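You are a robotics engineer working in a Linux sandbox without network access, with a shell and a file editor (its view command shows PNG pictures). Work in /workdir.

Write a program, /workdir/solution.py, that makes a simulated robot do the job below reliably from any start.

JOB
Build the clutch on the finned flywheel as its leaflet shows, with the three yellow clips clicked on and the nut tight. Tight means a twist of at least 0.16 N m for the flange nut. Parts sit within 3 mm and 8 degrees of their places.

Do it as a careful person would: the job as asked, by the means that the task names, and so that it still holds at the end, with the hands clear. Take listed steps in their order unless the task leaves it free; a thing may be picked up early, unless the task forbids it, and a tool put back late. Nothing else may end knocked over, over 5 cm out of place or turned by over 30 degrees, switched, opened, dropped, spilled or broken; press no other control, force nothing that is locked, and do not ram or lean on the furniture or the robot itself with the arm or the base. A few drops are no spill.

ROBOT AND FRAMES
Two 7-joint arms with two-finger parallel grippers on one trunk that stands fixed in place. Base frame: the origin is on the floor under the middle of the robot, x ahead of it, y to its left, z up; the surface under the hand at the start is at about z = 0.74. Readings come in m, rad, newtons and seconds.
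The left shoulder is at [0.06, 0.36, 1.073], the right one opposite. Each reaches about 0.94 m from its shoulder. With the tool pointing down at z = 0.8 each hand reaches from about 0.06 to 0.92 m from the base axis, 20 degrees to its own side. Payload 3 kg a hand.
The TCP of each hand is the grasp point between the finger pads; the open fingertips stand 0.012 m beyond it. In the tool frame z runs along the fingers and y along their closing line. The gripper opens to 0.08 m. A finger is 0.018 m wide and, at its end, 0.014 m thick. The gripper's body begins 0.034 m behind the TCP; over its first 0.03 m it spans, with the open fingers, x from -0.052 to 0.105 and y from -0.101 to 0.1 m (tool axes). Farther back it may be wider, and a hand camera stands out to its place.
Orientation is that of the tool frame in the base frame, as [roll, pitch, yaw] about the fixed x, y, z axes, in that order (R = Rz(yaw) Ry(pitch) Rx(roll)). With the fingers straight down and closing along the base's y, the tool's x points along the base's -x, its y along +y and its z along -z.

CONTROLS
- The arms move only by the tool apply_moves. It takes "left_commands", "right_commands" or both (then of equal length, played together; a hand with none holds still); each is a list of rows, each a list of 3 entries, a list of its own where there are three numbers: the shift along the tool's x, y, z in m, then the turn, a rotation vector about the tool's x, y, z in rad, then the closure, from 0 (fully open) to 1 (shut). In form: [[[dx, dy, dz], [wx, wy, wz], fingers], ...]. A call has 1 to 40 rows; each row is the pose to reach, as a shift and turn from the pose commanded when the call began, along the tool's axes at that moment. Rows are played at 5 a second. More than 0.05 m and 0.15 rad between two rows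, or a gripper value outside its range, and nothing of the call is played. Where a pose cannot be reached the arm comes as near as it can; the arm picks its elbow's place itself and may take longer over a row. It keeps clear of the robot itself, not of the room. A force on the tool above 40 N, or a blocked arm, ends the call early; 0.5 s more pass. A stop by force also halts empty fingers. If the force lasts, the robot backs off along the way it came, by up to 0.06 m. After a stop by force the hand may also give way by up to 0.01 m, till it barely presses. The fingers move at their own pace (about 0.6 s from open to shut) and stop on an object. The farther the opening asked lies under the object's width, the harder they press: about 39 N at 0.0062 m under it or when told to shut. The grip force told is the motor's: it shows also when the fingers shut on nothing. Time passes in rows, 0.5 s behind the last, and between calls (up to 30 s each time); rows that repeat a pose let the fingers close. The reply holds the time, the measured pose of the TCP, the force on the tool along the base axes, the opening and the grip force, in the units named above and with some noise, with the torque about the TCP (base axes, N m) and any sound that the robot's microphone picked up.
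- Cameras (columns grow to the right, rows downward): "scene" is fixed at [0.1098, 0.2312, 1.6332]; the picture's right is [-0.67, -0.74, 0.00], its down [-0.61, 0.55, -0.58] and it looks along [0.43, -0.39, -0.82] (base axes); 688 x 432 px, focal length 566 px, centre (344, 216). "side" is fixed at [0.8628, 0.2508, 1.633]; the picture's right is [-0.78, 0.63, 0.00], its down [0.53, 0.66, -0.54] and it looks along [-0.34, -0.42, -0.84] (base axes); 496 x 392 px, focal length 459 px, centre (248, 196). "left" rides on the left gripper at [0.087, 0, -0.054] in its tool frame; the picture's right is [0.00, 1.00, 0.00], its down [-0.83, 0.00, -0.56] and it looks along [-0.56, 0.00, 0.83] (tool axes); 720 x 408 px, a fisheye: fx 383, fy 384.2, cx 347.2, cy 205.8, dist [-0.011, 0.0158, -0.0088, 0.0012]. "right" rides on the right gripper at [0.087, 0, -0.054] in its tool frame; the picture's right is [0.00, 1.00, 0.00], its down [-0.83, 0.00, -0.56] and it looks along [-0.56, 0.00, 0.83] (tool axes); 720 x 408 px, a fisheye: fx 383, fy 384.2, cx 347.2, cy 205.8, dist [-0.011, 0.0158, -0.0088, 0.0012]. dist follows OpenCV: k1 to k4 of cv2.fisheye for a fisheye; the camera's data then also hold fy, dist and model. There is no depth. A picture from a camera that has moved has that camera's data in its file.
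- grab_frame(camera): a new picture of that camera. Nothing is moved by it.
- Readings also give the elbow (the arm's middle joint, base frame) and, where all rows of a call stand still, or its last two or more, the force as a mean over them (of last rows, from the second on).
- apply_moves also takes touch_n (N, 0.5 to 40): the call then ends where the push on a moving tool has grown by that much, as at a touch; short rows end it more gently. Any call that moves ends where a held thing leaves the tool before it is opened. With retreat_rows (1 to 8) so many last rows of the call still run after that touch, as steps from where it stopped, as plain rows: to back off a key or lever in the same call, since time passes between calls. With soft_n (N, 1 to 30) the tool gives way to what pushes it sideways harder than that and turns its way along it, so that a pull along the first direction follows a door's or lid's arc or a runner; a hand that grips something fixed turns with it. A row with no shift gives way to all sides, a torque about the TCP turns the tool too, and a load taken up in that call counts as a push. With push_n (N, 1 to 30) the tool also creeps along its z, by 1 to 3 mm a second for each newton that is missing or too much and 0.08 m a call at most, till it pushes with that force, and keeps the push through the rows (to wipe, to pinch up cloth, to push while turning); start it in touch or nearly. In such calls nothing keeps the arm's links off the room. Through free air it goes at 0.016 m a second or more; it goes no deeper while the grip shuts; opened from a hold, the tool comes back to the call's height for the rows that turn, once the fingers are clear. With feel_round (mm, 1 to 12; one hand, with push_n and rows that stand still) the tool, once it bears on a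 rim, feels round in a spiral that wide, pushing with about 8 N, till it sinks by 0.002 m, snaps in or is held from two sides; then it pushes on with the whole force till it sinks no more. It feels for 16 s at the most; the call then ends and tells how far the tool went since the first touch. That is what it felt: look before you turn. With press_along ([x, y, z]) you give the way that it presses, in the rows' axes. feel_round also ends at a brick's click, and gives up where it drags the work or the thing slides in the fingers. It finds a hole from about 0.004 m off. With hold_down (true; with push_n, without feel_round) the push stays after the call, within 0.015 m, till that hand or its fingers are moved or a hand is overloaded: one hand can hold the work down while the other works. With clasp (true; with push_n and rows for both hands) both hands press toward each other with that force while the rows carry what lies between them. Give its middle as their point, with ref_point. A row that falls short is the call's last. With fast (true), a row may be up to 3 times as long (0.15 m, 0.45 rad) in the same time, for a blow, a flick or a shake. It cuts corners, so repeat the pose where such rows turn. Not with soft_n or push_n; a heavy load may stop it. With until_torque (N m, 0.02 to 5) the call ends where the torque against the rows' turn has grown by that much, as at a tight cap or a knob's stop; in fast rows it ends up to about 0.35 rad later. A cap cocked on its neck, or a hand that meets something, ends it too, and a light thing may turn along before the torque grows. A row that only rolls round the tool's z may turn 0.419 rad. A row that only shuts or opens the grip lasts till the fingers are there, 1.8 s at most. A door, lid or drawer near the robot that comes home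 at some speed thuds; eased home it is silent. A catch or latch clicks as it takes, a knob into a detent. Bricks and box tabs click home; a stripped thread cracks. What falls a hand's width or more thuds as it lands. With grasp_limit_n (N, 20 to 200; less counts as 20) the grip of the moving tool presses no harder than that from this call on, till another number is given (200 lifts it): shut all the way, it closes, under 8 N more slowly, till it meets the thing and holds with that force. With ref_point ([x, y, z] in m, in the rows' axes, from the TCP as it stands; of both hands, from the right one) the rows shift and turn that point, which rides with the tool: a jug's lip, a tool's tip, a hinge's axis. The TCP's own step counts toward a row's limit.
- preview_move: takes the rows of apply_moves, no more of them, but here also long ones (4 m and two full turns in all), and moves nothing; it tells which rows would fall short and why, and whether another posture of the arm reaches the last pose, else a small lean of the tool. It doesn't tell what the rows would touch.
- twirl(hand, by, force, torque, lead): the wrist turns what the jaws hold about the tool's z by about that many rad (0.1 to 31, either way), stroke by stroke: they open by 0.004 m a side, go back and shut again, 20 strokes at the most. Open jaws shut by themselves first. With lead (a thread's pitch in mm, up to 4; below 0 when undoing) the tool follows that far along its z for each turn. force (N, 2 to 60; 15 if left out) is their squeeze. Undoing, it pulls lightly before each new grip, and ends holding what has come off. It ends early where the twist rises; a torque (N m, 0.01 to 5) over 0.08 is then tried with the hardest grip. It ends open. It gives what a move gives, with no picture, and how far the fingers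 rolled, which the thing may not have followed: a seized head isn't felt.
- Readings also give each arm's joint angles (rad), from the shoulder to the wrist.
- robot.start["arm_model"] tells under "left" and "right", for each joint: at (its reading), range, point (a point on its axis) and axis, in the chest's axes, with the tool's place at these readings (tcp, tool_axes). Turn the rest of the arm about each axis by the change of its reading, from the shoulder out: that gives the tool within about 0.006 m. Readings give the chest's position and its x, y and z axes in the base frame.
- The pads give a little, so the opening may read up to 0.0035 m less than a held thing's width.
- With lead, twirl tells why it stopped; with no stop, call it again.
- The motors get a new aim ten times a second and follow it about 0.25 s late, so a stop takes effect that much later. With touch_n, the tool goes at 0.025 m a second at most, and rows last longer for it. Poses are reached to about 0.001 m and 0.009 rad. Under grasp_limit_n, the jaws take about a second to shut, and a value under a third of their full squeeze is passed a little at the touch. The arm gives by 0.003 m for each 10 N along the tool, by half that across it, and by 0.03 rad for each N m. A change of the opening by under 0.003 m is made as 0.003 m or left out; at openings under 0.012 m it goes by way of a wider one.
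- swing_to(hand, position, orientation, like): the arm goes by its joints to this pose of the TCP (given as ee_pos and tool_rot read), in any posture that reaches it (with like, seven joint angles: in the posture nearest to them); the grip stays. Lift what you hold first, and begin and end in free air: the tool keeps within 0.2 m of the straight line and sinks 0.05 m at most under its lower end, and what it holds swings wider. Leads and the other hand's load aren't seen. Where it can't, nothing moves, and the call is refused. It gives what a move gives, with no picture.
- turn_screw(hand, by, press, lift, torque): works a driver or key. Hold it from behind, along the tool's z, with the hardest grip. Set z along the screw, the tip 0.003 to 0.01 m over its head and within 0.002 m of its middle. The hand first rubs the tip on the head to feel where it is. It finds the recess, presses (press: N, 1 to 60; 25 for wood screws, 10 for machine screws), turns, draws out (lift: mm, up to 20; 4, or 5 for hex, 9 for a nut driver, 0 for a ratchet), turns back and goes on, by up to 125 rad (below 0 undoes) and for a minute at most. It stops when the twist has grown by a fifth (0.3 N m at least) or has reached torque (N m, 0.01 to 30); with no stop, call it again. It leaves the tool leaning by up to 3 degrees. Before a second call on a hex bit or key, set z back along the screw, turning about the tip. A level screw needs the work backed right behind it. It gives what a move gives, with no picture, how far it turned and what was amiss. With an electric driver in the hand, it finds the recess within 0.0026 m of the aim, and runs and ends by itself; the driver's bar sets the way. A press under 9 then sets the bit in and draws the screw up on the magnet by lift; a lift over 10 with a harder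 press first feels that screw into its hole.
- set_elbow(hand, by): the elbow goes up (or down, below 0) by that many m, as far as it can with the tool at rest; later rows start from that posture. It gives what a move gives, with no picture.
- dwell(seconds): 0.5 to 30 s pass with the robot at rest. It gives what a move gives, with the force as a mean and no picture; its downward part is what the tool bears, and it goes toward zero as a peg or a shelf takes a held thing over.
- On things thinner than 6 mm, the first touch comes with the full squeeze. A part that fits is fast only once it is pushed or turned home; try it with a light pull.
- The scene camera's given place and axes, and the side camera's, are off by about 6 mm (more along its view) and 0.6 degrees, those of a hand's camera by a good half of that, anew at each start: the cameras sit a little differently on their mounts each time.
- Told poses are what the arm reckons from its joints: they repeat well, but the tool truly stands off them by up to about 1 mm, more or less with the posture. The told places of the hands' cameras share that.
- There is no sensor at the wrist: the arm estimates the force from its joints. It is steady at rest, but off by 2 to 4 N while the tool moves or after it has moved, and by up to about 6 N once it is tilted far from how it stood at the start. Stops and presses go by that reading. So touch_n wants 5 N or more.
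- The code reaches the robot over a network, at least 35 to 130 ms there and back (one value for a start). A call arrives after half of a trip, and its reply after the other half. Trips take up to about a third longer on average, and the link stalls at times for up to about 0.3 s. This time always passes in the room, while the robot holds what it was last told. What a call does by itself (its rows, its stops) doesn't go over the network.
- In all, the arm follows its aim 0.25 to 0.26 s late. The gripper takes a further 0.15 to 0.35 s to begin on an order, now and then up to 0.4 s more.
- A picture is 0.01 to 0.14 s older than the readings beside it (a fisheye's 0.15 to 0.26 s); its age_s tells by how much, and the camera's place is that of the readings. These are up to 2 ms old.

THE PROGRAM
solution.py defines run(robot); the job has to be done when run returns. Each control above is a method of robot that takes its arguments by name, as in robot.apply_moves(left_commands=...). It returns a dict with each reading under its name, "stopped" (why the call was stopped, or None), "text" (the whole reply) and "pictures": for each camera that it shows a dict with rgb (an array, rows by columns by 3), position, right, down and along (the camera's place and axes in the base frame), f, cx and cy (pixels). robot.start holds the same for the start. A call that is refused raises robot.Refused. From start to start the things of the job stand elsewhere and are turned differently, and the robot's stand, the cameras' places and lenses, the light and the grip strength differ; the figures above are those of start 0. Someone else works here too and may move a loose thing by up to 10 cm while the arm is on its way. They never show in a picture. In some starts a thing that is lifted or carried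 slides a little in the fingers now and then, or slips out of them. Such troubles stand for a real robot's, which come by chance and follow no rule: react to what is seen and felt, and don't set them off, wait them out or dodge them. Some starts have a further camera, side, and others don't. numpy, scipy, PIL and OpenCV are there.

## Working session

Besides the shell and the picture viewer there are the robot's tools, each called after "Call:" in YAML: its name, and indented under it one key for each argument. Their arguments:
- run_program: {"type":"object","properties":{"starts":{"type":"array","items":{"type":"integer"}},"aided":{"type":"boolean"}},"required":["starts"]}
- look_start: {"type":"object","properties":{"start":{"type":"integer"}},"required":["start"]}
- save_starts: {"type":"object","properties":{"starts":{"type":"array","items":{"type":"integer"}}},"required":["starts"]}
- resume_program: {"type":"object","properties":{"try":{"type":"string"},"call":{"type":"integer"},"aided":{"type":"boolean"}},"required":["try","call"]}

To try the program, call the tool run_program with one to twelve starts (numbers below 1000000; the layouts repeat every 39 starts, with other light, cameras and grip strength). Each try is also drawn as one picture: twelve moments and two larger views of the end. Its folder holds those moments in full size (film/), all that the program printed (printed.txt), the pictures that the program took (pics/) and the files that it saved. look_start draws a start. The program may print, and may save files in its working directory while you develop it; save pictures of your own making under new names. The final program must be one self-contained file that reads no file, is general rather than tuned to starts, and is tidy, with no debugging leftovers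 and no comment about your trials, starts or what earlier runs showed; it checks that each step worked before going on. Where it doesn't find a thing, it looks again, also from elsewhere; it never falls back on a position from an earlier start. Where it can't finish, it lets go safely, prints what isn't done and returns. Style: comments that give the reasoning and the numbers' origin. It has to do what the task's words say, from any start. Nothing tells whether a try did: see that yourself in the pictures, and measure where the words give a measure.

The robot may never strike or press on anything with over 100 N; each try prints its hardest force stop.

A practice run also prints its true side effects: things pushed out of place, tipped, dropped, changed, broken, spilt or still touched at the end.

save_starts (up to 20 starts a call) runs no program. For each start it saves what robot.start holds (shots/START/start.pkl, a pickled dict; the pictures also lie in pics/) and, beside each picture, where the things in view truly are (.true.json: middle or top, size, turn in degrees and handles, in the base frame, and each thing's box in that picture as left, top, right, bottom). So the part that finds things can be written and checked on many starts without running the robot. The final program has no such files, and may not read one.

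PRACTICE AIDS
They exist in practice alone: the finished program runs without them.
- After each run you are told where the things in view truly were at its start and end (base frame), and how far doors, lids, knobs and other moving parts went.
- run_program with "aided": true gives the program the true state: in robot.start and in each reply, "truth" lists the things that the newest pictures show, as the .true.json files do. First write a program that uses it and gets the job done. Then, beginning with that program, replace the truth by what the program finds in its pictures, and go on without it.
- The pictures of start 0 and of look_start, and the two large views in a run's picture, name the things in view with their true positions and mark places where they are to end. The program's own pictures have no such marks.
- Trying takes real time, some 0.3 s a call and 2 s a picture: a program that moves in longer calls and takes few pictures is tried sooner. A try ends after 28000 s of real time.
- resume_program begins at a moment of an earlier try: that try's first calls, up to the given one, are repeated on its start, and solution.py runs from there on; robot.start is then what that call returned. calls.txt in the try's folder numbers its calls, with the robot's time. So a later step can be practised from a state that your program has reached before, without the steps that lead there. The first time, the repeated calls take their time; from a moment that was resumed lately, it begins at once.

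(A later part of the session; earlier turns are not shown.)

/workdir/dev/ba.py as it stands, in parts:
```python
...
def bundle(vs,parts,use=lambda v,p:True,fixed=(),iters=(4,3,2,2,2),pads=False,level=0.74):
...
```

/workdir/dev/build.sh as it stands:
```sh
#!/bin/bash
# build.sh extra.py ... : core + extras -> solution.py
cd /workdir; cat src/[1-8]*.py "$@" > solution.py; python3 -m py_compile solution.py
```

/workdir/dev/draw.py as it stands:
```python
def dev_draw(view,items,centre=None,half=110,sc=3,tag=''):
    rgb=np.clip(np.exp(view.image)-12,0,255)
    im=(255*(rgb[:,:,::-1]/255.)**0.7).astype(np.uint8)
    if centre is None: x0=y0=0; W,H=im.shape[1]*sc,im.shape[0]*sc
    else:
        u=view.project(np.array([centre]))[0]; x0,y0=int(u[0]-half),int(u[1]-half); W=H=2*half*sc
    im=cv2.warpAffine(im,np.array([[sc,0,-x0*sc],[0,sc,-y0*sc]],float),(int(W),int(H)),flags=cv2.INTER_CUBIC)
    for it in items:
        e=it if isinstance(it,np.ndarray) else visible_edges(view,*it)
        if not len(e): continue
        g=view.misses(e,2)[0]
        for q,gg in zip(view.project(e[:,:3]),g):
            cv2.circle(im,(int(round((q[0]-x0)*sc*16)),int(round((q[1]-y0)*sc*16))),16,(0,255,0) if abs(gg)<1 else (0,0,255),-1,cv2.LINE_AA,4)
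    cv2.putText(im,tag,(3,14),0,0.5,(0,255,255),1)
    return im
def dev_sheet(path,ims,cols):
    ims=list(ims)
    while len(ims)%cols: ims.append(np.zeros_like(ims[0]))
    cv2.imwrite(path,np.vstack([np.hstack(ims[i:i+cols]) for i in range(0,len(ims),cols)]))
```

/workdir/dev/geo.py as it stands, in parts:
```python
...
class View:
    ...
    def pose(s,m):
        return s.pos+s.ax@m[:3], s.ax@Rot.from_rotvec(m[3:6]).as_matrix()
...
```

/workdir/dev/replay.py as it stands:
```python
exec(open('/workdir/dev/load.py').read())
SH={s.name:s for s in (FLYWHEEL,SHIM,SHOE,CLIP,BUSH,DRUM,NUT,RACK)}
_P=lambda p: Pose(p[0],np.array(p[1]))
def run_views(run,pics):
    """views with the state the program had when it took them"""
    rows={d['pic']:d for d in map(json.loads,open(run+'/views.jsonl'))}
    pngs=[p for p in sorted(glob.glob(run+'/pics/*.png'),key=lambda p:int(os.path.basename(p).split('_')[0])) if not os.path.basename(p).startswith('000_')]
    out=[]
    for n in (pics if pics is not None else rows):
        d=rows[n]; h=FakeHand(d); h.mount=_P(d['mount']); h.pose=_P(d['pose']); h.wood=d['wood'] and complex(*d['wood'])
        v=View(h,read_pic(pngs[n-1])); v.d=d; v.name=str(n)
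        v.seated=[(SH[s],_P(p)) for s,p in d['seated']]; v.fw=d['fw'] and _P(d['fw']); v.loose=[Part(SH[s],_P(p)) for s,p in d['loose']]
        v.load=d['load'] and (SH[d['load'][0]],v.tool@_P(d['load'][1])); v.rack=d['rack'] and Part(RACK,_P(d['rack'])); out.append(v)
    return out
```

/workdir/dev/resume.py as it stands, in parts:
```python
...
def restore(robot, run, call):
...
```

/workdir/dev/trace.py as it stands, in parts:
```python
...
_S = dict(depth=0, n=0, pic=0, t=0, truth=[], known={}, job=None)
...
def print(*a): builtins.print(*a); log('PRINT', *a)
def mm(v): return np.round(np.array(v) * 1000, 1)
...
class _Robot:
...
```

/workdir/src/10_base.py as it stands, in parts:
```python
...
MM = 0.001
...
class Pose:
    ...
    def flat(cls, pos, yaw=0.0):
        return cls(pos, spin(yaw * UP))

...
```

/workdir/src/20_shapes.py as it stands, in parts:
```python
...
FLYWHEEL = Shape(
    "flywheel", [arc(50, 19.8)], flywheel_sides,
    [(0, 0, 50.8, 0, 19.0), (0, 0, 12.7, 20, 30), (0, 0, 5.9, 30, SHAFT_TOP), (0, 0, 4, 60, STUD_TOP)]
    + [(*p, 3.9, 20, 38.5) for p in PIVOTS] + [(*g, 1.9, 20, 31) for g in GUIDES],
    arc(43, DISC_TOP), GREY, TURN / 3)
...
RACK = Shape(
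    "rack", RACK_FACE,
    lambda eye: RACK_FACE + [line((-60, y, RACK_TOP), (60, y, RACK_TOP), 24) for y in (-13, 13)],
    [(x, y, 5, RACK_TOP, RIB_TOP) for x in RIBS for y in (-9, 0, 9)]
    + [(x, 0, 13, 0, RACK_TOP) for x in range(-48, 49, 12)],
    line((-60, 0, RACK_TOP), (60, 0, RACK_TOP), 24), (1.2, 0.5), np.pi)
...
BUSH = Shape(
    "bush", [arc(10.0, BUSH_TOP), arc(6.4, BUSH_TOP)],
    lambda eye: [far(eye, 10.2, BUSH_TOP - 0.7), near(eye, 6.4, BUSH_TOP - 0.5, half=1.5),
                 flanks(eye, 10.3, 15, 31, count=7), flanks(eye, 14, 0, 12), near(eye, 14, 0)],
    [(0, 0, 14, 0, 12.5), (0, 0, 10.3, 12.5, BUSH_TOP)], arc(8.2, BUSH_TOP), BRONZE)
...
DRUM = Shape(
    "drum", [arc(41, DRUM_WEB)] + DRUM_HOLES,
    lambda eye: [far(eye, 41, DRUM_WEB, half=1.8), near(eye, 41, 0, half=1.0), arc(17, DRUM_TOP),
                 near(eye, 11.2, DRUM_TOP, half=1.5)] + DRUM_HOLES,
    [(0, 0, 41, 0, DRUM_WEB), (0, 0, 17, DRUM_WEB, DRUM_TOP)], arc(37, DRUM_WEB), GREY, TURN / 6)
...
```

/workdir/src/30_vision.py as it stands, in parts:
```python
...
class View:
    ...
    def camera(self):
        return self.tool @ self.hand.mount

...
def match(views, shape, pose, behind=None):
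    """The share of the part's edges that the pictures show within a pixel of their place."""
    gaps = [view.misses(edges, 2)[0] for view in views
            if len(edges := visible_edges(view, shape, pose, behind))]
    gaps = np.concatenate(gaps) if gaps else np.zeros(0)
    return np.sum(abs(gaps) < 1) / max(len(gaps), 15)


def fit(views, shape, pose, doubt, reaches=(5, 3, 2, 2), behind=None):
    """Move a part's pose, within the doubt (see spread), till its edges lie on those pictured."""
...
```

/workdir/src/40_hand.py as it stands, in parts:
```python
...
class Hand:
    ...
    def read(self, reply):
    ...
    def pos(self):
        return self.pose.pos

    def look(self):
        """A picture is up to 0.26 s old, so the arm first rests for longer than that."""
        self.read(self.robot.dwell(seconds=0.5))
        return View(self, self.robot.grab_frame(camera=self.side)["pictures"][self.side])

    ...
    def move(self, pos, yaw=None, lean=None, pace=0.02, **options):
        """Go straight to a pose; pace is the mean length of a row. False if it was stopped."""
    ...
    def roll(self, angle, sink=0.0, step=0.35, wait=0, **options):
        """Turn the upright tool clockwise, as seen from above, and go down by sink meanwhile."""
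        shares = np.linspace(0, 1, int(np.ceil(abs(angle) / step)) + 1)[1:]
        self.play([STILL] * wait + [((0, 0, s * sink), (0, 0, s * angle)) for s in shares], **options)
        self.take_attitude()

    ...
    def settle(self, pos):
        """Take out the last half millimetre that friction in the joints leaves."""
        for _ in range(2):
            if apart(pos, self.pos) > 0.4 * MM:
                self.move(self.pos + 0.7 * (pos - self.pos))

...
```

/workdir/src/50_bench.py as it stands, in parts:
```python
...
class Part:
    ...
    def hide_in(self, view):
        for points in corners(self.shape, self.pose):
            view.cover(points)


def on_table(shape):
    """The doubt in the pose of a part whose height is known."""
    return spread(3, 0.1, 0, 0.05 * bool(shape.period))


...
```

```bash
cd /workdir && cat > tmp/e5.py <<'E'
def run(robot):
    r=_Robot(robot)
    try:
        job=restore(r,'028_start44',509); h=job.worker; h.closure=1.0
        top=h.pos.copy(); top[:2]=(0.6122,-0.1333); yaw=h.yaw
        def tr():
            h.look(); return [(t['name'][-4:],[round(1000*c) for c in t['centre']],t['yaw'],t['tilt']) for t in _S['truth'] if any(k in t['name'] for k in ('drum','flyw','bush'))]
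        for dx in (0,-0.7,0.7,-1.4,1.4):
            res=[]
            for dy in (0,-0.7,0.7,-1.4,1.4):
                p=top+np.r_[dx,dy,0]*MM
                h.move(np.r_[p[:2],0.74+0.086],yaw,pace=0.01); h.settle(np.r_[p[:2],0.74+0.083]); h.move(np.r_[p[:2],0.74+0.082])
                h.move(np.r_[p[:2],0.74+0.074],pace=0.0007,touch_n=5)
                res.append('%s %.1f'%(mm(h.pos[:2]-top[:2]),1000*(h.pos[2]-0.74)))
                h.move(np.r_[h.pos[:2],0.74+0.086],pace=0.004)
            print(dx,res,tr())
    except Exception: builtins.print(traceback.format_exc()[-600:])
E
dev/build.sh dev/trace.py dev/resume.py tmp/e5.py; head -30 runs/029_start44/log.txt | grep -v 'truth new' | cut -c1-220
```

```text
   2   652  . r [ 613.3 -133.4   89.7] o33.7 F [0.9, -0.6, 0.5] Tz 0.21 e-276  
   3   653  . r [ 613.1 -133.4   83.8] o33.7 F [-1.6, -0.6, 0.7] Tz 0.0 e-274  
   4   655  . r [ 613.3 -133.6   78. ] o33.7 F [-0.7, 0.2, -0.1] Tz 0.07 e-272 {'touch_n': 6} ['stopped in row 7 (right hand): the force on the tool changed by as much as was asked; the commanded pose now l']
   5   672  . r [ 613.1 -133.2   70.4] o33.7 F [-0.3, 1.7, 5.0] Tz 0.03 e-273 {'push_n': 8, 'feel_round': 2} ['the right tool went since the first touch: [-0.0005, -0.0001, -0.0074]']
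   6   673  . r [ 612.8 -133.3   70.4] o33.7 F [1.4, 3.7, 3.1] Tz -0.1 e-274  
   7   690  . r [ 612.4 -133.8   68. ] o33.7 F [4.0, 0.5, 5.1] Tz 0.04 e-273 {'push_n': 8, 'feel_round': 2} ['the right tool went since the first touch: [-0.0005, -0.0004, -0.0024]']
   8   692  . r [ 612.1 -134.    68. ] o33.7 F [4.1, 1.6, 2.5] Tz -0.04 e-274  
  10   693  look -> pic 1 yaw 0.39 lean -0.00 elbow [ 0.28 -0.27  1.3 ]
  10   693  PRINT feel (1.2, 0) [ 613.1 -133.4] [np.float64(78.0), np.float64(70.4), np.float64(68.0)] [ 612.1 -134. ] [('heel', [612, -134, 776], 0.0, 0), ('drum', [611, -134, 788], -67.0, 5)]
  11   695  . r [ 610.4 -135.1   87.1] o33.7 F [0.6, -1.5, -3.8] Tz -0.1 e-277  
  12   696  . r [ 611.6 -132.5   89.7] o33.7 F [-2.5, -2.5, -3.6] Tz -0.23 e-277  
  13   697  . r [ 612.7 -131.8   86.6] o33.7 F [-2.2, -2.0, -0.5] Tz 0.12 e-278  
  14   698  . r [ 612.8 -131.4   84.7] o33.7 F [-0.5, -1.2, -1.5] Tz 0.14 e-277  
  15   698  . r [ 612.1 -131.5   83.9] o33.7 F [-0.2, -1.8, -1.4] Tz -0.03 e-276  
  16   701  . r [ 612.1 -132.    68.1] o33.7 F [0.5, 1.1, -0.6] Tz -0.01 e-274 {'touch_n': 6} ['stopped in row 10 (right hand): the force on the tool changed by as much as was asked; the commanded pose now ']
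  17   718  . r [ 611.9 -133.    66.4] o33.7 F [1.7, 3.9, 4.5] Tz 0.1 e-276 {'push_n': 8, 'feel_round': 2} ['the right tool went since the first touch: [-0.0005, -0.0012, -0.0014]']
  18   719  . r [ 611.8 -133.2   66.4] o33.7 F [1.7, 4.1, 2.7] Tz 0.1 e-276  
  19   736  . r [ 611.3 -134.7   64.7] o33.7 F [1.5, 4.8, 4.6] Tz -0.08 e-276 {'push_n': 8, 'feel_round': 2} ['the right tool went since the first touch: [-0.0004, -0.0014, -0.0018]']
  20   737  . r [ 611.1 -135.3   64.6] o33.7 F [0.2, 2.9, 1.2] Tz -0.12 e-277  
  22   738  look -> pic 2 yaw 0.39 lean -0.00 elbow [ 0.28 -0.28  1.3 ]
  22   738  PRINT feel (0, 1.2) [ 612.1 -131.5] [np.float64(68.1), np.float64(66.4), np.float64(64.7)] [ 611.1 -135.3] [('heel', [611, -135, 776], 2.0, 0), ('drum', [610, -135, 785], -67.0, 4)]
  23   740  . r [ 610.4 -136.6   88. ] o33.7 F [-1.3, -1.0, -3.0] Tz -0.19 e-281  
  24   741  . r [ 611.5 -133.6   90.4] o33.7 F [-1.9, -3.0, -2.0] Tz -0.11 e-281  
  25   742  . r [ 610.6 -133.1   86.2] o33.7 F [1.0, -2.7, -0.4] Tz -0.05 e-279  
  26   743  . r [ 610.6 -132.9   83.2] o33.7 F [-0.8, -1.6, -0.2] Tz 0.02 e-279  
  27   746  . r [ 610.6 -132.8   64.8] o33.7 F [-1.1, 0.1, -0.7] Tz 0.13 e-276 {'touch_n': 6} ['stopped in row 12 (right hand): the force on the tool changed by as much as was asked; the commanded pose now ']
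  28   763  . r [ 610.3 -133.    63.4] o33.7 F [-1.8, -7.2, 9.6] Tz -0.18 e-275 {'push_n': 8, 'feel_round': 2} ['the right tool went since the first touch: [-0.0007, 0.0, -0.0014]']
  29   764  . r [ 610.3 -132.7   63.4] o33.7 F [-0.7, -5.7, 2.3] Tz -0.3 e-275  
  30   782  . r [ 609.9 -132.4   62.3] o33.7 F [1.5, -5.9, 8.9] Tz -0.13 e-276 {'push_n': 8, 'feel_round': 2} ['the right tool went since the first touch: [-0.0003, 0.0001, -0.0011]']
  31   783  . r [ 609.  -131.4   62.3] o33.7 F [3.2, -3.6, 1.5] Tz -0.26 e-276  
```

Call:
resume_program:
  try: "028_start44"
  call: 509
  aided: true

```text
start 44: the program ran to its end; ended at 833 s after 141 calls; force stops 0; side effects: clutch drum is still touched; picture: runs/030_start44/film.png
truly, at the start (base frame, m): finned flywheel middle [0.611, -0.134, 0.776], turned 2.0 degrees; copper shim middle [0.595, 0.086, 0.756], turned -90.0 degrees; clutch shoe middle [0.492, 0.102, 0.746], turned -123.0 degrees; copper shim middle [0.597, 0.041, 0.756], turned -84.0 degrees; clutch shoe middle [0.457, -0.094, 0.746], turned -85.0 degrees; copper shim middle [0.595, -0.006, 0.756], turned -90.0 degrees; clutch shoe middle [0.772, 0.186, 0.746], turned -19.0 degrees; bronze bush middle [0.729, 0.01, 0.756], turned -130.0 degrees; clutch drum middle [0.617, -0.292, 0.76], turned -80.0 degrees; pivot clip middle [0.493, -0.274, 0.744], turned 78.0 degrees; pivot clip middle [0.727, -0.112, 0.744], turned 171.0 degrees; pivot clip middle [0.727, -0.401, 0.744], turned 5.0 degrees; flange nut middle [0.683, -0.041, 0.747], turned 100.0 degrees; valve cap middle [0.595, 0.281, 0.751], turned -90.0 degrees; inlet strainer middle [0.68, 0.32, 0.766], turned -90.0 degrees; valve cap middle [0.595, 0.353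, 0.751], turned -90.0 degrees
truly, at the end (base frame, m): finned flywheel middle [0.614, -0.131, 0.776], turned 4.0 degrees; clutch shoe middle [0.607, -0.152, 0.768], turned -145.0 degrees; clutch shoe middle [0.599, -0.114, 0.768], turned 95.0 degrees; copper shim middle [0.593, -0.145, 0.761], turned -57.0 degrees; clutch shoe middle [0.636, -0.127, 0.768], turned -25.0 degrees; bronze bush middle [0.614, -0.131, 0.796], turned -139.0 degrees; clutch drum middle [0.614, -0.132, 0.806], turned -67.0 degrees; pivot clip middle [0.637, -0.142, 0.778], turned -140.0 degrees; pivot clip middle [0.593, -0.145, 0.778], turned -129.0 degrees; pivot clip middle [0.612, -0.105, 0.778], turned 161.0 degrees; flange nut middle [0.683, -0.041, 0.747], turned 100.0 degrees; clutch leaflet middle [0.924, -0.12, 0.873], turned -90.0 degrees; valve cap middle [0.595, 0.353, 0.751], turned -90.0 degrees; valve cap middle [0.595, 0.425, 0.751], turned -90.0 degrees; valve cap middle [0.595, 0.281, 0.751], turned -90.0 degrees; inlet strainer middle [0.68, 0.32, 0.766], turned -90.0 degrees
0 ['[-0.4 -0.1] 74.6', '[-0.3 -0.6] 76.5', '[0.1 1. ] 76.1', '[ 0.  -1.5] 76.2', '[0.2 1.2] 76.1'] [('heel', [613, -131, 776], 2.0, 0), ('bush', [612, -132, 794], -139.0, 0), ('drum', [612, -132, 804], -67.0, 0)]
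-0.7 ['[-0.6  0.2] 76.0', '[-0.6 -0.5] 75.9', '[-0.8  0.8] 76.0', '[-1.  -1.5] 76.1', '[-0.7  1.1] 75.9'] [('heel', [612, -131, 776], 2.0, 0), ('bush', [612, -132, 795], -140.0, 0), ('drum', [612, -132, 804], -68.0, 0)]
0.7 ['[0.7 0. ] 76.1', '[ 0.8 -1. ] 76.0', '[0.7 0.9] 75.8', '[ 0.9 -1.5] 75.7', '[0.6 1.7] 76.0'] [('heel', [613, -131, 776], 3.0, 0), ('bush', [613, -131, 796], -139.0, 1), ('drum', [613, -131, 806], -67.0, 1)]
-1.4 ['[-1.3  0.5] 75.9', '[-1.2 -0.8] 75.9', '[-1.4  1. ] 76.2', '[-1.5 -1.7] 75.9', '[-1.3  1.6] 76.0'] [('heel', [611, -131, 776], 3.0, 0), ('bush', [611, -131, 796], -139.0, 1), ('drum', [611, -131, 806], -67.0, 1)]
1.4 ['[1.6 0. ] 76.0', '[ 1.4 -0.9] 75.7', '[1.7 0.8] 75.6', '[ 1.2 -1.7] 75.9', '[1.5 1.8] 76.1'] [('heel', [614, -131, 776], 4.0, 0), ('bush', [614, -131, 796], -139.0, 0), ('drum', [614, -132, 806], -67.0, 1)]
```

```bash
cd /workdir && cat > tmp/e5.py <<'E'
def run(robot):
    r=_Robot(robot)
    try:
        job=restore(r,'028_start44',509); h=job.worker; h.closure=1.0
        top=h.pos.copy(); top[:2]=(0.6122,-0.1333); yaw=h.yaw
        def tr():
            h.look(); return [(t['name'][-4:],[round(1000*c) for c in t['centre']],t['yaw'],t['tilt']) for t in _S['truth'] if any(k in t['name'] for k in ('drum','flyw','bush'))]
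        p=top
        h.move(np.r_[p[:2],0.74+0.086],yaw,pace=0.01); h.settle(np.r_[p[:2],0.74+0.083]); h.move(np.r_[p[:2],0.74+0.082])
        h.move(np.r_[p[:2],0.74+0.060],pace=0.002,touch_n=6)
        print(mm(h.pos-[0,0,.74]),tr())
        for k in range(8):
            h.roll(-0.2,step=0.05,push_n=7)
            print(mm(h.pos-[0,0,.74]),h.force,h.torque,tr())
    except Exception: builtins.print(traceback.format_exc()[-600:])
E
dev/build.sh dev/trace.py dev/resume.py tmp/e5.py
```

```text
(no output)
```

Call:
resume_program:
  try: "028_start44"
  call: 509
  aided: true

```text
start 44: the program ran to its end; ended at 678 s after 30 calls; force stops 0; side effects: clutch drum is still touched; picture: runs/031_start44/film.png
truly, at the start (base frame, m): finned flywheel middle [0.611, -0.134, 0.776], turned 2.0 degrees; copper shim middle [0.595, 0.086, 0.756], turned -90.0 degrees; clutch shoe middle [0.492, 0.102, 0.746], turned -123.0 degrees; copper shim middle [0.597, 0.041, 0.756], turned -84.0 degrees; clutch shoe middle [0.457, -0.094, 0.746], turned -85.0 degrees; copper shim middle [0.595, -0.006, 0.756], turned -90.0 degrees; clutch shoe middle [0.772, 0.186, 0.746], turned -19.0 degrees; bronze bush middle [0.729, 0.01, 0.756], turned -130.0 degrees; clutch drum middle [0.617, -0.292, 0.76], turned -80.0 degrees; pivot clip middle [0.493, -0.274, 0.744], turned 78.0 degrees; pivot clip middle [0.727, -0.112, 0.744], turned 171.0 degrees; pivot clip middle [0.727, -0.401, 0.744], turned 5.0 degrees; flange nut middle [0.683, -0.041, 0.747], turned 100.0 degrees; valve cap middle [0.595, 0.281, 0.751], turned -90.0 degrees; inlet strainer middle [0.68, 0.32, 0.766], turned -90.0 degrees; valve cap middle [0.595, 0.353, 0.751], turned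 -90.0 degrees
truly, at the end (base frame, m): finned flywheel middle [0.612, -0.133, 0.776], turned 2.0 degrees; clutch shoe middle [0.604, -0.154, 0.768], turned -147.0 degrees; clutch shoe middle [0.598, -0.116, 0.768], turned 93.0 degrees; clutch shoe middle [0.634, -0.13, 0.768], turned -26.0 degrees; bronze bush middle [0.612, -0.133, 0.786], turned -53.0 degrees; clutch drum middle [0.612, -0.132, 0.794], turned 24.0 degrees; pivot clip middle [0.635, -0.145, 0.778], turned -142.0 degrees; pivot clip middle [0.59, -0.147, 0.778], turned -131.0 degrees; pivot clip middle [0.611, -0.108, 0.778], turned 159.0 degrees; flange nut middle [0.683, -0.041, 0.747], turned 100.0 degrees; clutch leaflet middle [0.924, -0.12, 0.873], turned -90.0 degrees; valve cap middle [0.595, 0.353, 0.751], turned -90.0 degrees; valve cap middle [0.595, 0.425, 0.751], turned -90.0 degrees; valve cap middle [0.595, 0.281, 0.751], turned -90.0 degrees; inlet strainer middle [0.68, 0.32, 0.766], turned -90.0 degrees; sealing ring middle [0.68, 0.415, 0.757], turned -90.0 degrees
[ 612.  -133.3   75.6] [('heel', [612, -133, 776], 2.0, 0), ('bush', [612, -133, 786], -139.0, 0), ('drum', [612, -133, 796], -67.0, 0)]
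[ 612.3 -133.    75.2] [ 0.6 -1.7  5.2] [ 0.13 -0.07  0.05] [('heel', [612, -133, 776], 2.0, 0), ('bush', [612, -133, 786], -129.0, 0), ('drum', [613, -133, 795], -56.0, 0)]
[ 612.3 -132.7   74.9] [-0.1 -2.4  4.8] [ 0.17 -0.16  0.06] [('heel', [612, -133, 776], 2.0, 0), ('bush', [612, -133, 786], -118.0, 0), ('drum', [613, -132, 795], -45.0, 0)]
[ 611.9 -132.8   73.9] [-0.2 -1.9  4.5] [ 0.09 -0.05  0.03] [('heel', [612, -133, 776], 2.0, 0), ('bush', [612, -133, 786], -109.0, 0), ('drum', [612, -132, 794], -33.0, 0)]
[ 612.2 -132.8   73.9] [-1.5 -1.8  5. ] [ 0.15 -0.07  0.02] [('heel', [612, -133, 776], 2.0, 0), ('bush', [612, -133, 786], -98.0, 0), ('drum', [612, -133, 794], -22.0, 0)]
[ 612.3 -132.8   73.8] [-0.7 -0.6  7.8] [ 0.2  -0.13 -0.06] [('heel', [612, -133, 776], 2.0, 0), ('bush', [613, -133, 786], -87.0, 0), ('drum', [613, -132, 794], -10.0, 0)]
[ 611.9 -132.8   73.7] [ 0.6 -1.3  6.5] [ 0.1   0.03 -0.11] [('heel', [612, -133, 776], 2.0, 0), ('bush', [612, -133, 786], -76.0, 0), ('drum', [612, -132, 794], 1.0, 0)]
[ 612.  -132.7   73.6] [ 0.7 -0.1  5.5] [-0.03 -0.11 -0.11] [('heel', [612, -133, 776], 2.0, 0), ('bush', [612, -133, 786], -64.0, 0), ('drum', [612, -132, 794], 13.0, 0)]
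[ 612.2 -132.7   73.5] [-1.7 -2.4  4.7] [ 0.06 -0.11 -0.06] [('heel', [612, -133, 776], 2.0, 0), ('bush', [612, -133, 786], -53.0, 0), ('drum', [612, -132, 794], 24.0, 0)]
```

```bash
cd /workdir && grep -il drum runs/0[01]*/printed.txt runs/020*/printed.txt 2>/dev/null; for f in $(grep -il drum runs/0[01]*/printed.txt); do echo "== $f"; grep -i -A6 'drum' $f | cut -c1-200 | grep -v truth | tail -14; done 2>/dev/null | head -80
```

```text
runs/004_start0/printed.txt
runs/008_start0/printed.txt
runs/011_start0/printed.txt
runs/019_start40/printed.txt
runs/019_start46/printed.txt
== runs/004_start0/printed.txt
[{'name': 'finned flywheel', 'centre': [0.431, -0.136, 0.776], 'size': [0.102, 0.102, 0.073], 'yaw': -100.0, 'tilt': 0, 'foot_top_z': [0.74, 0.813]}, {'name': 'copper shim', 'centre': [0.595, 0.086, 0
t: 2.5
left_ee_pos: [0.3993, 0.4499, 1.0796]
left_tool_rot: [3.142, 0.0, 3.141]
left_contact_force: [-0.1, -0.5, 1.2]
left_torque: [0.11, 0.15, 0.09]
left_opening: 0.0799
== runs/008_start0/printed.txt
drum found 0.75 [ 708.2 -421.6  739.3] 4.5 0.0 0.65
closed [ 707.8 -421.5  777.7] open 33.5 sq 39 [0.5 0.1 0.9] [0.04 0.16 0.17] []
 at grip [-0.5  0.4 37.5] 0.75 moved [-0.2 -0.1  0.6]
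lifted [ 707.8 -421.8  808. ] open 33.5 sq 39 [-0.3 -0.3 -2.5] [ 0.12  0.04 -0.07] []
 held [-0.5  0.3 37.5] 0.006 0.71
 held [-0.7  0.4 37.3] 0.005 0.74
 fw [ 427.8 -135.2  740.5] -9.4 0.83
== runs/011_start0/printed.txt
closed [ 708.2 -422.8  778.5] open 33.5 sq 39 [-0.7 -0.3  1.6] [ 0.07 -0.1   0.04] []
 at grip [ 0.8 -0.2 38.6] 0.72 moved [-0.4 -1.1  0.4]
lifted [ 708.4 -422.1  808.4] open 33.5 sq 39 [-0.8 -0.8 -1.8] [-0.03  0.03  0.13] []
 held [ 0.9 -0.3 38.6] 0.027 0.71
 held [ 0.8 -0.2 38.6] 0.018 0.73
 fw [ 430.4 -135.6  738.5] -9.2 0.62
--
 SEATED drum [ 0.   0.1 22. ] 2.5 0.76 fw [ 430.9 -135.4  739.5] -5.4
nut found 0.98 [691.1 -46.2 740. ] 0.2 0.0 0.94
closed [691.4 -46.5 756.3] open 18.4 sq 39 [ 0.5  0.6 -0.1] [-0.14  0.2   0.11] []
 at grip [ 0.3 -0.  17. ] 1.0 moved [ 0.2 -0.3 -0.7]
lifted [691.1 -46.6 786.2] open 18.4 sq 38 [ 1.3  0.5 -0.1] [-0.06  0.19  0.09] []
 held [ 0.   0.  17.2] 0.011 0.98
 held [-0.1  0.  17.3] 0.016 0.96
== runs/019_start40/printed.txt
Given up, as the right hand was stopped short (stopped in row 2 (right hand): the arm was blocked (forearm on something outside); the commanded pose is now the measured one). Not done: 3 x shim, 3 x s
^^^^^^^^^^^^^^^^^^^^^^^^^^^^^^^^^^^^^^^^^^^^^^^^^^^^^^^^^^^^^^
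  File "solution.py", line 1043, in travel
    self.go(hand, *stance, pace=0.025 if hand.load else 0.035, rest=2 * (stance is end))
    ~~~~~~~^^^^^^^^^^^^^^^^^^^^^^^^^^^^^^^^^^^^^^^^^^^^^^^^^^^^^^^^^^^^^^^^^^^^^^^^^^^^^
  File "solution.py", line 1006, in go
    raise Trouble(f"the {hand.side} hand was stopped short ({hand.stopped or 'out of reach'})")
== runs/019_start46/printed.txt
Given up, as the right hand was stopped short (stopped in row 5 (right hand): the arm was blocked (forearm on something outside); the commanded pose is now the measured one). Not done: 1 x shim, 3 x s
```

```bash
cd /workdir && for r in 008 009 010 011 012; do for f in runs/${r}_*/printed.txt; do echo "== $f"; cut -c1-170 $f | grep -v 'truth\|^\[{' | awk '/drum found/{p=1} /nut found/{p=0} p' | tail -14; [ $r = 009 -o $r = 010 ] && cut -c1-170 $f | head -24; done; done; ls tmp/*leaf* notes* 2>/dev/null
```

```text
== runs/008_start0/printed.txt
drum found 0.75 [ 708.2 -421.6  739.3] 4.5 0.0 0.65
closed [ 707.8 -421.5  777.7] open 33.5 sq 39 [0.5 0.1 0.9] [0.04 0.16 0.17] []
 at grip [-0.5  0.4 37.5] 0.75 moved [-0.2 -0.1  0.6]
lifted [ 707.8 -421.8  808. ] open 33.5 sq 39 [-0.3 -0.3 -2.5] [ 0.12  0.04 -0.07] []
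 held [-0.5  0.3 37.5] 0.006 0.71
 held [-0.7  0.4 37.3] 0.005 0.74
 fw [ 427.8 -135.2  740.5] -9.4 0.83
 err [ 0.  -0.4 -0.3]
g [ 427.1 -135.6  799.8]
on bush [ 426.9 -135.1  810.5] open 33.5 sq 39 [ 0.9  0.1 -0.4] [0.01 0.12 0.14] ["stopped in row 16 (right hand): the force on the tool changed by as much as was asked; 
 held [-0.7  0.5 37.3] 0.01 0.71
push 12 [ 427.  -135.   810.4] open 33.5 sq 39 [-2.3 -1.8 10.5] [-0.03  0.16  0.12] []
released [ 426.9 -135.1  810.5] open 49.7 sq 0 [0.2 0.1 0.1] [0.02 0.06 0.12] []
== runs/009_start0/printed.txt
told now [ 0.0865085  -0.00030306 -0.05422728] {'position': array([ 0.3406, -0.1351,  0.8702]), 'right': array([-0.0002,  1.    , -0.    ]), 'down': array([0.8294, 0.0002
start [ 427.  -134.8  815.8] open 32.8 sq 36 [ 0.5  2.4 -3.2] [0.03 0.09 0.09] []
twist [ 427.  -134.8  813.2] open 32.8 sq 36 [ 0.2 -0.2  3.3] [0.14 0.18 0.04] []
feel [ 426.7 -134.9  810. ] open 32.8 sq 36 [ 2.2 -3.1  5.4] [-0.04  0.19 -0.1 ] ['the right tool went since the first touch: [-0.0003, 0.0, -0.0031]']
push [ 426.8 -134.9  810. ] open 32.8 sq 36 [ 0.  -3.8 11.3] [-0.11  0.01 -0.12] []
released [ 426.8 -135.2  810. ] open 49.7 sq 0 [-0.3  0.2  0.7] [ 0.05  0.09 -0.06] []
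== runs/010_start0/printed.txt
told now [ 0.08649971 -0.00064939 -0.0539011 ] {'position': array([ 0.3407, -0.1351,  0.8657]), 'right': array([-0.0005,  1.    ,  0.0008]), 'down': array([ 0.8282, -0.  
start [ 427.2 -134.4  811.8] open 32.8 sq 36 [-2.9  0.3 10. ] [ 0.   -0.12 -0.01] []
L [430.1 100.  900. ] open 79.9 sq 0 [-3.  -1.9  2.2] [ 0.32 -0.13  0.41] []
L [429.7  20.1 819.9] open 79.9 sq 0 [-2.1 -1.2  1.6] [0.25 0.11 0.32] []
push [ 427.2 -134.5  811.7] open 32.8 sq 36 [-0.6  1.5  5.6] [ 0.01 -0.12  0.03] []
twist [ 427.1 -134.7  811.6] open 32.8 sq 36 [1.  1.8 3. ] [0.23 0.24 0.11] []
feel [ 426.9 -135.6  809.9] open 32.8 sq 36 [4.8 3.2 6.3] [0.12 0.21 0.03] ['the right tool went since the first touch: [-0.0002, -0.0007, -0.0015]']
push28 [ 426.2 -135.9  798.9] open 32.8 sq 36 [-3.  -0.5 28.5] [-0.38  0.09  0.06] []
released [ 426.1 -136.2  799. ] open 49.7 sq 0 [-0.1  0.   0.4] [-0.07  0.03  0.04] []
== runs/011_start0/printed.txt
closed [ 708.2 -422.8  778.5] open 33.5 sq 39 [-0.7 -0.3  1.6] [ 0.07 -0.1   0.04] []
 at grip [ 0.8 -0.2 38.6] 0.72 moved [-0.4 -1.1  0.4]
lifted [ 708.4 -422.1  808.4] open 33.5 sq 39 [-0.8 -0.8 -1.8] [-0.03  0.03  0.13] []
 held [ 0.9 -0.3 38.6] 0.027 0.71
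 held [ 0.8 -0.2 38.6] 0.018 0.73
 fw [ 430.4 -135.6  738.5] -9.2 0.62
 err [-0.3  0.1  1. ]
g [ 431.2 -135.4  799.1]
on bush [ 431.6 -135.6  816.3] open 33.5 sq 39 [ 0.2  1.2 -2.2] [-0.07  0.08  0.06] ["stopped in row 14 (right hand): the force on the tool changed by as much as was aske
 held [ 3.3 -0.2 38.2] 0.092 0.74
push 12 [ 432.3 -135.6  812.4] open 33.5 sq 39 [-4.1 -2.6 11.6] [0.03 0.24 0.02] []
push 28 [ 432.2 -135.4  798.9] open 33.1 sq 37 [-6.6 -5.2 26.7] [-0.23  0.28  0.03] []
released [ 432.2 -135.2  799. ] open 50.0 sq 0 [0.5 0.2 0. ] [-0.05  0.06  0.07] []
 SEATED drum [ 0.   0.1 22. ] 2.5 0.76 fw [ 430.9 -135.4  739.5] -5.4
== runs/012_start0/printed.txt
```

```bash
cd /workdir && cat > tmp/k1.py <<'E'
exec(open('/workdir/dev/replay.py').read())
ims=[]
for run in ('runs/028_start41','runs/028_start44'):
    vs=run_views(run,[13,14,15])
    rack=vs[2].rack
    print(rack.pose.pos,rack.pose.yaw)
    for v in vs[:2]:
        good=Pose.flat((rack.pose.pos[0],0.0405,0.74),rack.pose.yaw)
        print(match([v],RACK,rack.pose),match([v],RACK,fit([v],RACK,good,on_table(RACK))))
        im=dev_draw(v,[(RACK,rack.pose)],rack.pose.pos,190,2,v.name); ims.append(im[200:560])
dev_sheet('tmp/o.png',ims,2)
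E
python3 tmp/k1.py | cut -c1-260
```

```text
[0.5934 0.0309 0.74  ] 1.555948429380489
0.27184466019417475 0.38235294117647056
0.43137254901960786 0.6666666666666666
[0.595 0.04  0.74 ] 1.5689106057352573
0.7156862745098039 0.7647058823529411
0.7549019607843137 0.696078431372549
```

View /workdir/tmp/o.png

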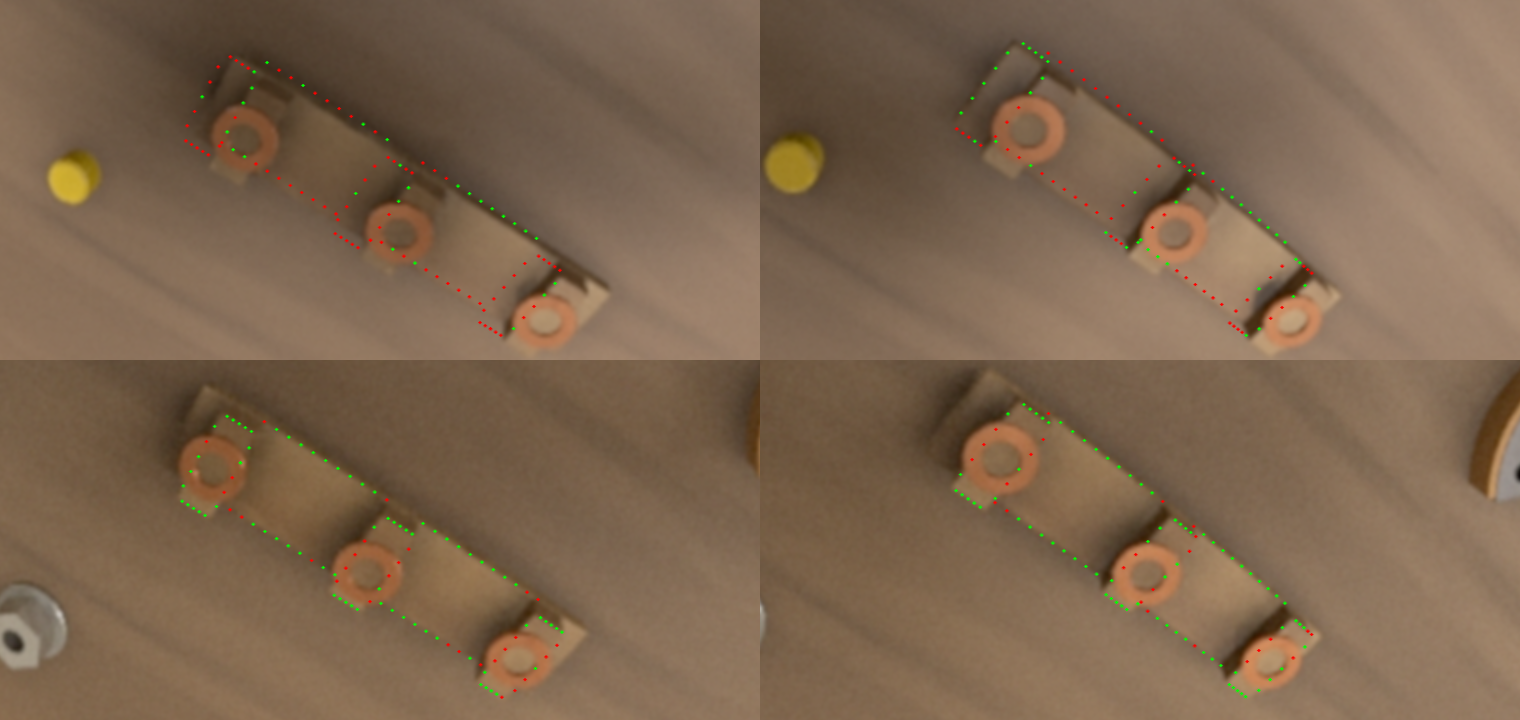

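```bash
cd /workdir && cat dev/ba.py; cat tmp/j2.py; cat dev/load.py; ls shots | wc -l; ls runs | head -40 | tr '\n' ' '
```

```text
exec(open('/workdir/dev/replay.py').read())
def groups(shape,eye):
    out=[]
    for g,e in enumerate(shape.sides(eye)):
        n=np.cross(e[:,3:],UP)           # outward for anticlockwise arcs
        if abs(e[0,5])>0.9:              # flanks: outward from the pair's middle
            n=(e[:,:3]-e[:,:3].mean(0))*(1,1,0); n/=np.linalg.norm(n,axis=1,keepdims=True)
        out.append(np.c_[e,n,np.full(len(e),g)])
    return np.vstack(out)
def gkey(shape,g):
    if shape is FLYWHEEL and g>=7: g=7+(g-7)%3
    if shape is DRUM and g>=4: g=4
    return shape.name,int(g)
def bundle(vs,parts,use=lambda v,p:True,fixed=(),iters=(4,3,2,2,2),pads=False,level=0.74):
    hand=vs[0].hand
    for v in vs: v.hand=hand
    keys=sorted({gkey(p.shape,g) for p in parts for g in groups(p.shape,np.array([0.1,0,0.1]))[:,9]}); K={k:i for i,k in enumerate(keys)}
    o1=7; o2=o1+3*len(parts); o3=o2+3*len(vs); N=o3+2*len(keys)
    sc=np.r_[[5*MM]*3,[0.01]*3,2*MM,[3*MM,3*MM,0.05]*len(parts),[0.25*MM]*3*len(vs),np.ravel([[1e-6,1e-6] if k in fixed else [0.7*MM,0.7*MM] for k in keys])]
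    tot=np.zeros(N); m0=hand.mount; 
    for reach in iters:
        x=tot*sc; hand.mount=m0.nudged(x[:6]); rows=[];gaps=[];meta=[]
        for i,v in enumerate(vs):
            for j,p in enumerate(parts):
                if not use(v,p): continue
                d=x[o1+3*j:o1+3*j+3]; pose=p.pose.nudged(np.r_[np.r_[d[:2],x[6]]+x[o2+3*i:o2+3*i+3],0,0,d[2]*bool(p.shape.period)]); p.new=p.pose.nudged(np.r_[d[:2],x[6],0,0,d[2]*bool(p.shape.period)])
                eye=pose.inverse()(v.camera.pos); E=groups(p.shape,eye); E=E[~hidden(E[:,:3],eye,p.shape.solids)]
                if not len(E): continue
                k=np.array([K[gkey(p.shape,g)] for g in E[:,9]]); E[:,:3]+=E[:,6:9]*x[o3+2*k][:,None]+UP*x[o3+2*k+1][:,None]
                e=moved(E[:,:6],pose); n=E[:,6:9]@pose.axes.T; ok=v.shows(v.project(e[:,:3]))&(v.camera.inverse()(e[:,:3])[:,2]>0.02)
                if ok.sum()<3: continue
                e,n,k=e[ok],n[ok],k[ok]; gap,pull=v.misses(e,reach); r=np.zeros((len(e),N))
                r[:,:3]=-pull@v.tool.axes; r[:,3:6]=-np.cross(e[:,:3]-v.camera.pos,pull)@v.tool.axes; r[:,6]=pull[:,2]
                r[:,o1+3*j:o1+3*j+2]=pull[:,:2]; r[:,o1+3*j+2]=np.cross(e[:,:3]-pose.pos,pull)[:,2]*bool(p.shape.period); r[:,o2+3*i:o2+3*i+3]=pull
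                r[np.arange(len(e)),o3+2*k]=(pull*n).sum(1); r[np.arange(len(e)),o3+2*k+1]=pull[:,2]
                f=~np.isnan(gap); rows.append(r[f]*sc); gaps.append(gap[f]); meta.append(np.c_[k,np.where(f,gap,9)])
        R=np.vstack(rows); G=np.concatenate(gaps); tot+=solve(R,G,tot,reach)
    x=tot*sc; hand.mount=m0.nudged(x[:6]); M=np.vstack(meta); C=np.linalg.inv(R.T@R+np.eye(N)); sd=np.sqrt(np.diag(C))*sc
    print('mount change',x[:3]/MM,x[3:6],'sd',sd[:3]/MM,sd[3:6],'level',(level+x[6]-0.74)/MM,'edges',len(G),'median gap',np.median(abs(G)))
    print('vs told',(hand.mount.pos-hand.told_mount.pos)/MM,Rotation.from_matrix(hand.mount.axes@hand.told_mount.axes.T).as_rotvec())
    for k,i in K.items():
        g=M[M[:,0]==i,1]
        if len(g): print(k,'dr %.2f dz %.2f (sd %.2f %.2f) n %d inl %.2f'%(*x[o3+2*i:o3+2*i+2]/MM,*sd[o3+2*i:o3+2*i+2]/MM,len(g),np.mean(abs(g)<1)))
    return x[o2:o3].reshape(-1,3)
def pad_report(vs):
    out=[]
    for v in vs:
        e=pad_edges(v); g,pull=v.misses(e,4); P=pull@v.tool.axes
        out.append([np.nanmedian(g[7*i:7*i+7]/P[7*i:7*i+7,1 if i%3==1 else 2])/MM for i in range(6)])
    print('pad edge offsets (z, y, z | z, y, z) mm',np.nanmedian(out,0),np.nanstd(out,0))
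exec(open('/workdir/dev/ba.py').read())
vs=run_views('runs/025_start43',[n for n in range(15,60) if n not in (19,24,29,34)]); last=vs[-1]
for v in vs: v.hand=last.hand
parts=[Part(FLYWHEEL,last.fw)]+[p for p in last.loose if p.shape in (SHOE,CLIP,SHIM,NUT,BUSH,DRUM)]
near_=lambda v,p: np.linalg.norm(v.camera.pos-p.middle)<0.27
for p in parts[1:]:
    if p.shape is not SHIM: p.pose.pos[2]=last.d['level']
    else: p.pose.pos[:]=(0.595,round((p.pose.pos[1]-0.04)/0.046)*0.046+0.04,last.d['level']+0.015)
    w=[v for v in vs if near_(v,p)]
    if w: p.pose=fit(w,p.shape,p.pose,spread(3,0,0,0.05*bool(p.shape.period)))
pad_report(vs)
off=bundle(vs,parts,near_,level=last.d['level'])
print(off.std(0)/MM); pad_report(vs)
pickle.dump((last.hand.mount.pos,last.hand.mount.axes,[(p.shape.name,p.new.pos,p.new.axes) for p in parts if hasattr(p,'new')]),open('tmp/ba43.pkl','wb'))
for p in parts: print(p.shape.name,getattr(p,'new',p.pose)(p.shape.middle))

ims=[]
P={p.shape.name:p for p in parts}
for n in (41,44,40,43):
    v=[v for v in vs if v.name==str(n)][0]; ims.append(dev_draw(v,[(FLYWHEEL,parts[0].new)],v.tool((0,0,0.045)),half=150,sc=2.5,tag=v.name))
dev_sheet('tmp/o.png',ims,2)
import pickle,glob,sys,os,json,time
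for f in sorted(glob.glob('/workdir/src/[1-8]*.py'))+['/workdir/dev/draw.py']: exec(compile(open(f).read(),f,'exec'))
np.set_printoptions(suppress=True,linewidth=200,precision=4)
class FakeHand:
    def __init__(s,d): s.told_mount=s.mount=Pose(*map(np.array,d['told'])); s.opening=d['opening']; s.side=d['side']
def load_views(pattern,hands=None):
    hands={} if hands is None else hands; out=[]
    for f in sorted(glob.glob(pattern)):
        d=pickle.load(open(f,'rb')); h=hands.setdefault(d['side'],FakeHand(d)); h.opening=d['opening']
        if 'mount' in d and not hasattr(h,'own'): h.mount=Pose(*d['mount'])
        h.pose=Pose(d['pos'],d['axes'])
        v=View(h,d['pic']); v.name=os.path.basename(f)[:-4]; v.d=d; out.append(v)
    return out
def read_pic(png):
    j=json.load(open(png[:-4]+'.json')); j['rgb']=cv2.imread(png)[:,:,::-1].copy(); return j
def survey_views(run):
    info=json.load(open(run+'/info.json')); pngs=[p for p in sorted(glob.glob(run+'/pics/*.png')) if '000_' not in p]
    hands={}; out=[]
    for d,png in zip(info['views'],pngs):
        new=d['side'] not in hands; h=hands.setdefault(d['side'],FakeHand(d)); h.opening=d['opening']; pic=read_pic(png)
        h.pose=camera_pose(pic)@Pose(*map(np.array,d['told'])).inverse(); v=View(h,pic); v.name=png[-13:-4]; out.append(v)
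    for side in hands:
        mine=[v for v in out if v.hand.side==side]; find_pads(hands[side],min(mine,key=lambda v:v.tool.pos[0])); hands[side].wood=np.median(np.vstack([v.chroma[v.clear>0] for v in mine]),axis=0)@(1,1j)
    return out,info['things']
SURVEYS=sorted(glob.glob('/workdir/runs/01[78]_start*'))
39
002_start1 004_start0 005_start0 006_start0 007_start0 008_start0 009_start0 010_start0 011_start0 012_start0 013_start0 014_start0 015_start0 016_start0 017_start40 017_start46 017_start48 017_start52 018_start55 018_start57 018_start58 018_start60 018_start63 018_start66 018_start68 018_start74 019_start40 019_start46 020_start0 021_start40 021_start46 022_start40 022_start46 023_start40 024_start42 024_start43 025_start42 025_start43 026_start40 027_start40 
```

```bash
cd /workdir && cat > tmp/j3.py <<'E'
exec(open('/workdir/dev/ba.py').read())
for run,first in (('runs/028_start41',109),('runs/028_start44',50)):
    rows=[json.loads(l) for l in open(run+'/views.jsonl')]
    rows=[d for d in rows if d['side']=='right' and d['call']>first-10 and d['fw'] and len(d['seated'])<11 and not (d['load'] and d['load'][0]=='drum') and d['pose'][0][2]<0.9]
    last=rows[-1]; rows=[d for d in rows if d['call']<=last['call']]
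    vs=run_views(run,[d['pic'] for d in rows])
    def gone(v,p): return p.shape is BUSH and (len(v.seated)>9 or (v.load and v.load[0] is BUSH))
    b=[p for v in vs if not gone(v,Part(BUSH,None)) for p in v.loose if p.shape is BUSH][-1]; d=[p for p in vs[-1].loose if p.shape is DRUM][0]
    for v in vs:
        if v.load: Part(*v.load).hide_in(v)
    lv=vs[-1].d['level']; b.pose.pos[2]=d.pose.pos[2]=lv
    parts=[Part(FLYWHEEL,[v for v in vs if not v.seated][-1].fw),b,d]
    use=lambda v,p: np.linalg.norm(v.camera.pos-p.middle)<0.25 and not gone(v,p) and (p.shape is not FLYWHEEL or not v.seated)
    print([sum(use(v,p) for v in vs) for p in parts])
    for v in vs: v.hand=vs[-1].hand
    import io,contextlib; s=io.StringIO()
    with contextlib.redirect_stdout(s): bundle(vs,parts,use,fixed=[('flywheel',i) for i in range(12)],level=lv)
    print('\n'.join(l for l in s.getvalue().split('\n') if 'flywheel' not in l))
    ims=[]
    for p in (b,d):
        w=sorted([v for v in vs if use(v,p)],key=lambda v:np.linalg.norm(v.tool.pos-p.middle))[:2]
        ims+=[dev_draw(v,[(p.shape,p.new)],p.new((0,0,0.02)),half=(65 if p is b else 130),sc=(4 if p is b else 2),tag=v.name) for v in w]
    dev_sheet('tmp/o%s.png'%run[-2:],ims,2)
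E
python3 tmp/j3.py
```

```text
Traceback (most recent call last):
  File "/workdir/tmp/j3.py", line 8, in <module>
    b=[p for v in vs if not gone(v,Part(BUSH,None)) for p in v.loose if p.shape is BUSH][-1]; d=[p for p in vs[-1].loose if p.shape is DRUM][0]
                                                                                                ~~~~~~~~~~~~~~~~~~~~~~~~~~~~~~~~~~~~~~~~~~~~^^^
IndexError: list index out of range
```

View /workdir/tmp/o44.png

```text
The path /workdir/tmp/o44.png does not exist. Please provide a valid path.
```

```bash
cd /workdir && sed -i "s/and d\['pose'\]\[0\]\[2\]<0.9\]/and d['pose'][0][2]<0.9 and any(s=='drum' for s,_ in d['loose'])]/" tmp/j3.py && python3 tmp/j3.py
```

```text
[np.int64(22), np.int64(20), np.int64(37)]
mount change [0.1012 0.2775 0.0523] [ 0.001  -0.0018  0.0005] sd [0.0743 0.0856 1.8404] [0.0003 0.0004 0.0006] level 0.3994872263457516 edges 7255 median gap 0.21989820897579193
vs told [ 1.667   0.8729 -2.7119] [0.0005 0.0033 0.0074]
('bush', 0) dr -0.59 dz 0.13 (sd 0.18 0.55) n 14 inl 0.93
('bush', 2) dr 0.24 dz 0.00 (sd 0.09 0.70) n 28 inl 0.86
('bush', 3) dr -0.14 dz -0.00 (sd 0.11 0.70) n 20 inl 0.75
('bush', 4) dr -0.25 dz -0.31 (sd 0.20 0.55) n 48 inl 0.85
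('drum', 0) dr 0.20 dz -0.51 (sd 0.06 0.11) n 601 inl 0.98
('drum', 1) dr 0.32 dz 0.54 (sd 0.05 0.12) n 704 inl 0.93
('drum', 2) dr -0.25 dz 0.88 (sd 0.02 0.09) n 506 inl 1.00
('drum', 3) dr 0.04 dz 0.75 (sd 0.05 0.12) n 195 inl 1.00
('drum', 4) dr -0.08 dz -0.54 (sd 0.02 0.09) n 633 inl 0.90

[np.int64(11), np.int64(31), np.int64(45)]
mount change [0.2892 0.1871 0.0907] [ 0.001  -0.0026 -0.0001] sd [0.0664 0.0715 1.837 ] [0.0002 0.0004 0.0004] level 0.28494138145351844 edges 8419 median gap 0.2044336497783661
vs told [ 0.7895 -0.4527  1.7708] [ 0.0018 -0.0024 -0.0015]
('bush', 0) dr -0.53 dz 0.09 (sd 0.13 0.41) n 41 inl 0.88
('bush', 2) dr 0.09 dz -0.00 (sd 0.04 0.70) n 155 inl 0.87
('bush', 3) dr -0.19 dz -0.00 (sd 0.04 0.70) n 160 inl 0.87
('bush', 4) dr -0.14 dz -0.08 (sd 0.08 0.12) n 502 inl 0.89
('drum', 0) dr 0.21 dz -1.03 (sd 0.04 0.08) n 879 inl 0.95
('drum', 1) dr 0.40 dz 0.23 (sd 0.05 0.09) n 1434 inl 0.96
('drum', 2) dr -0.20 dz 0.55 (sd 0.02 0.06) n 922 inl 1.00
('drum', 3) dr -0.07 dz 0.39 (sd 0.05 0.09) n 419 inl 1.00
('drum', 4) dr -0.18 dz -0.92 (sd 0.02 0.06) n 1050 inl 0.95
```

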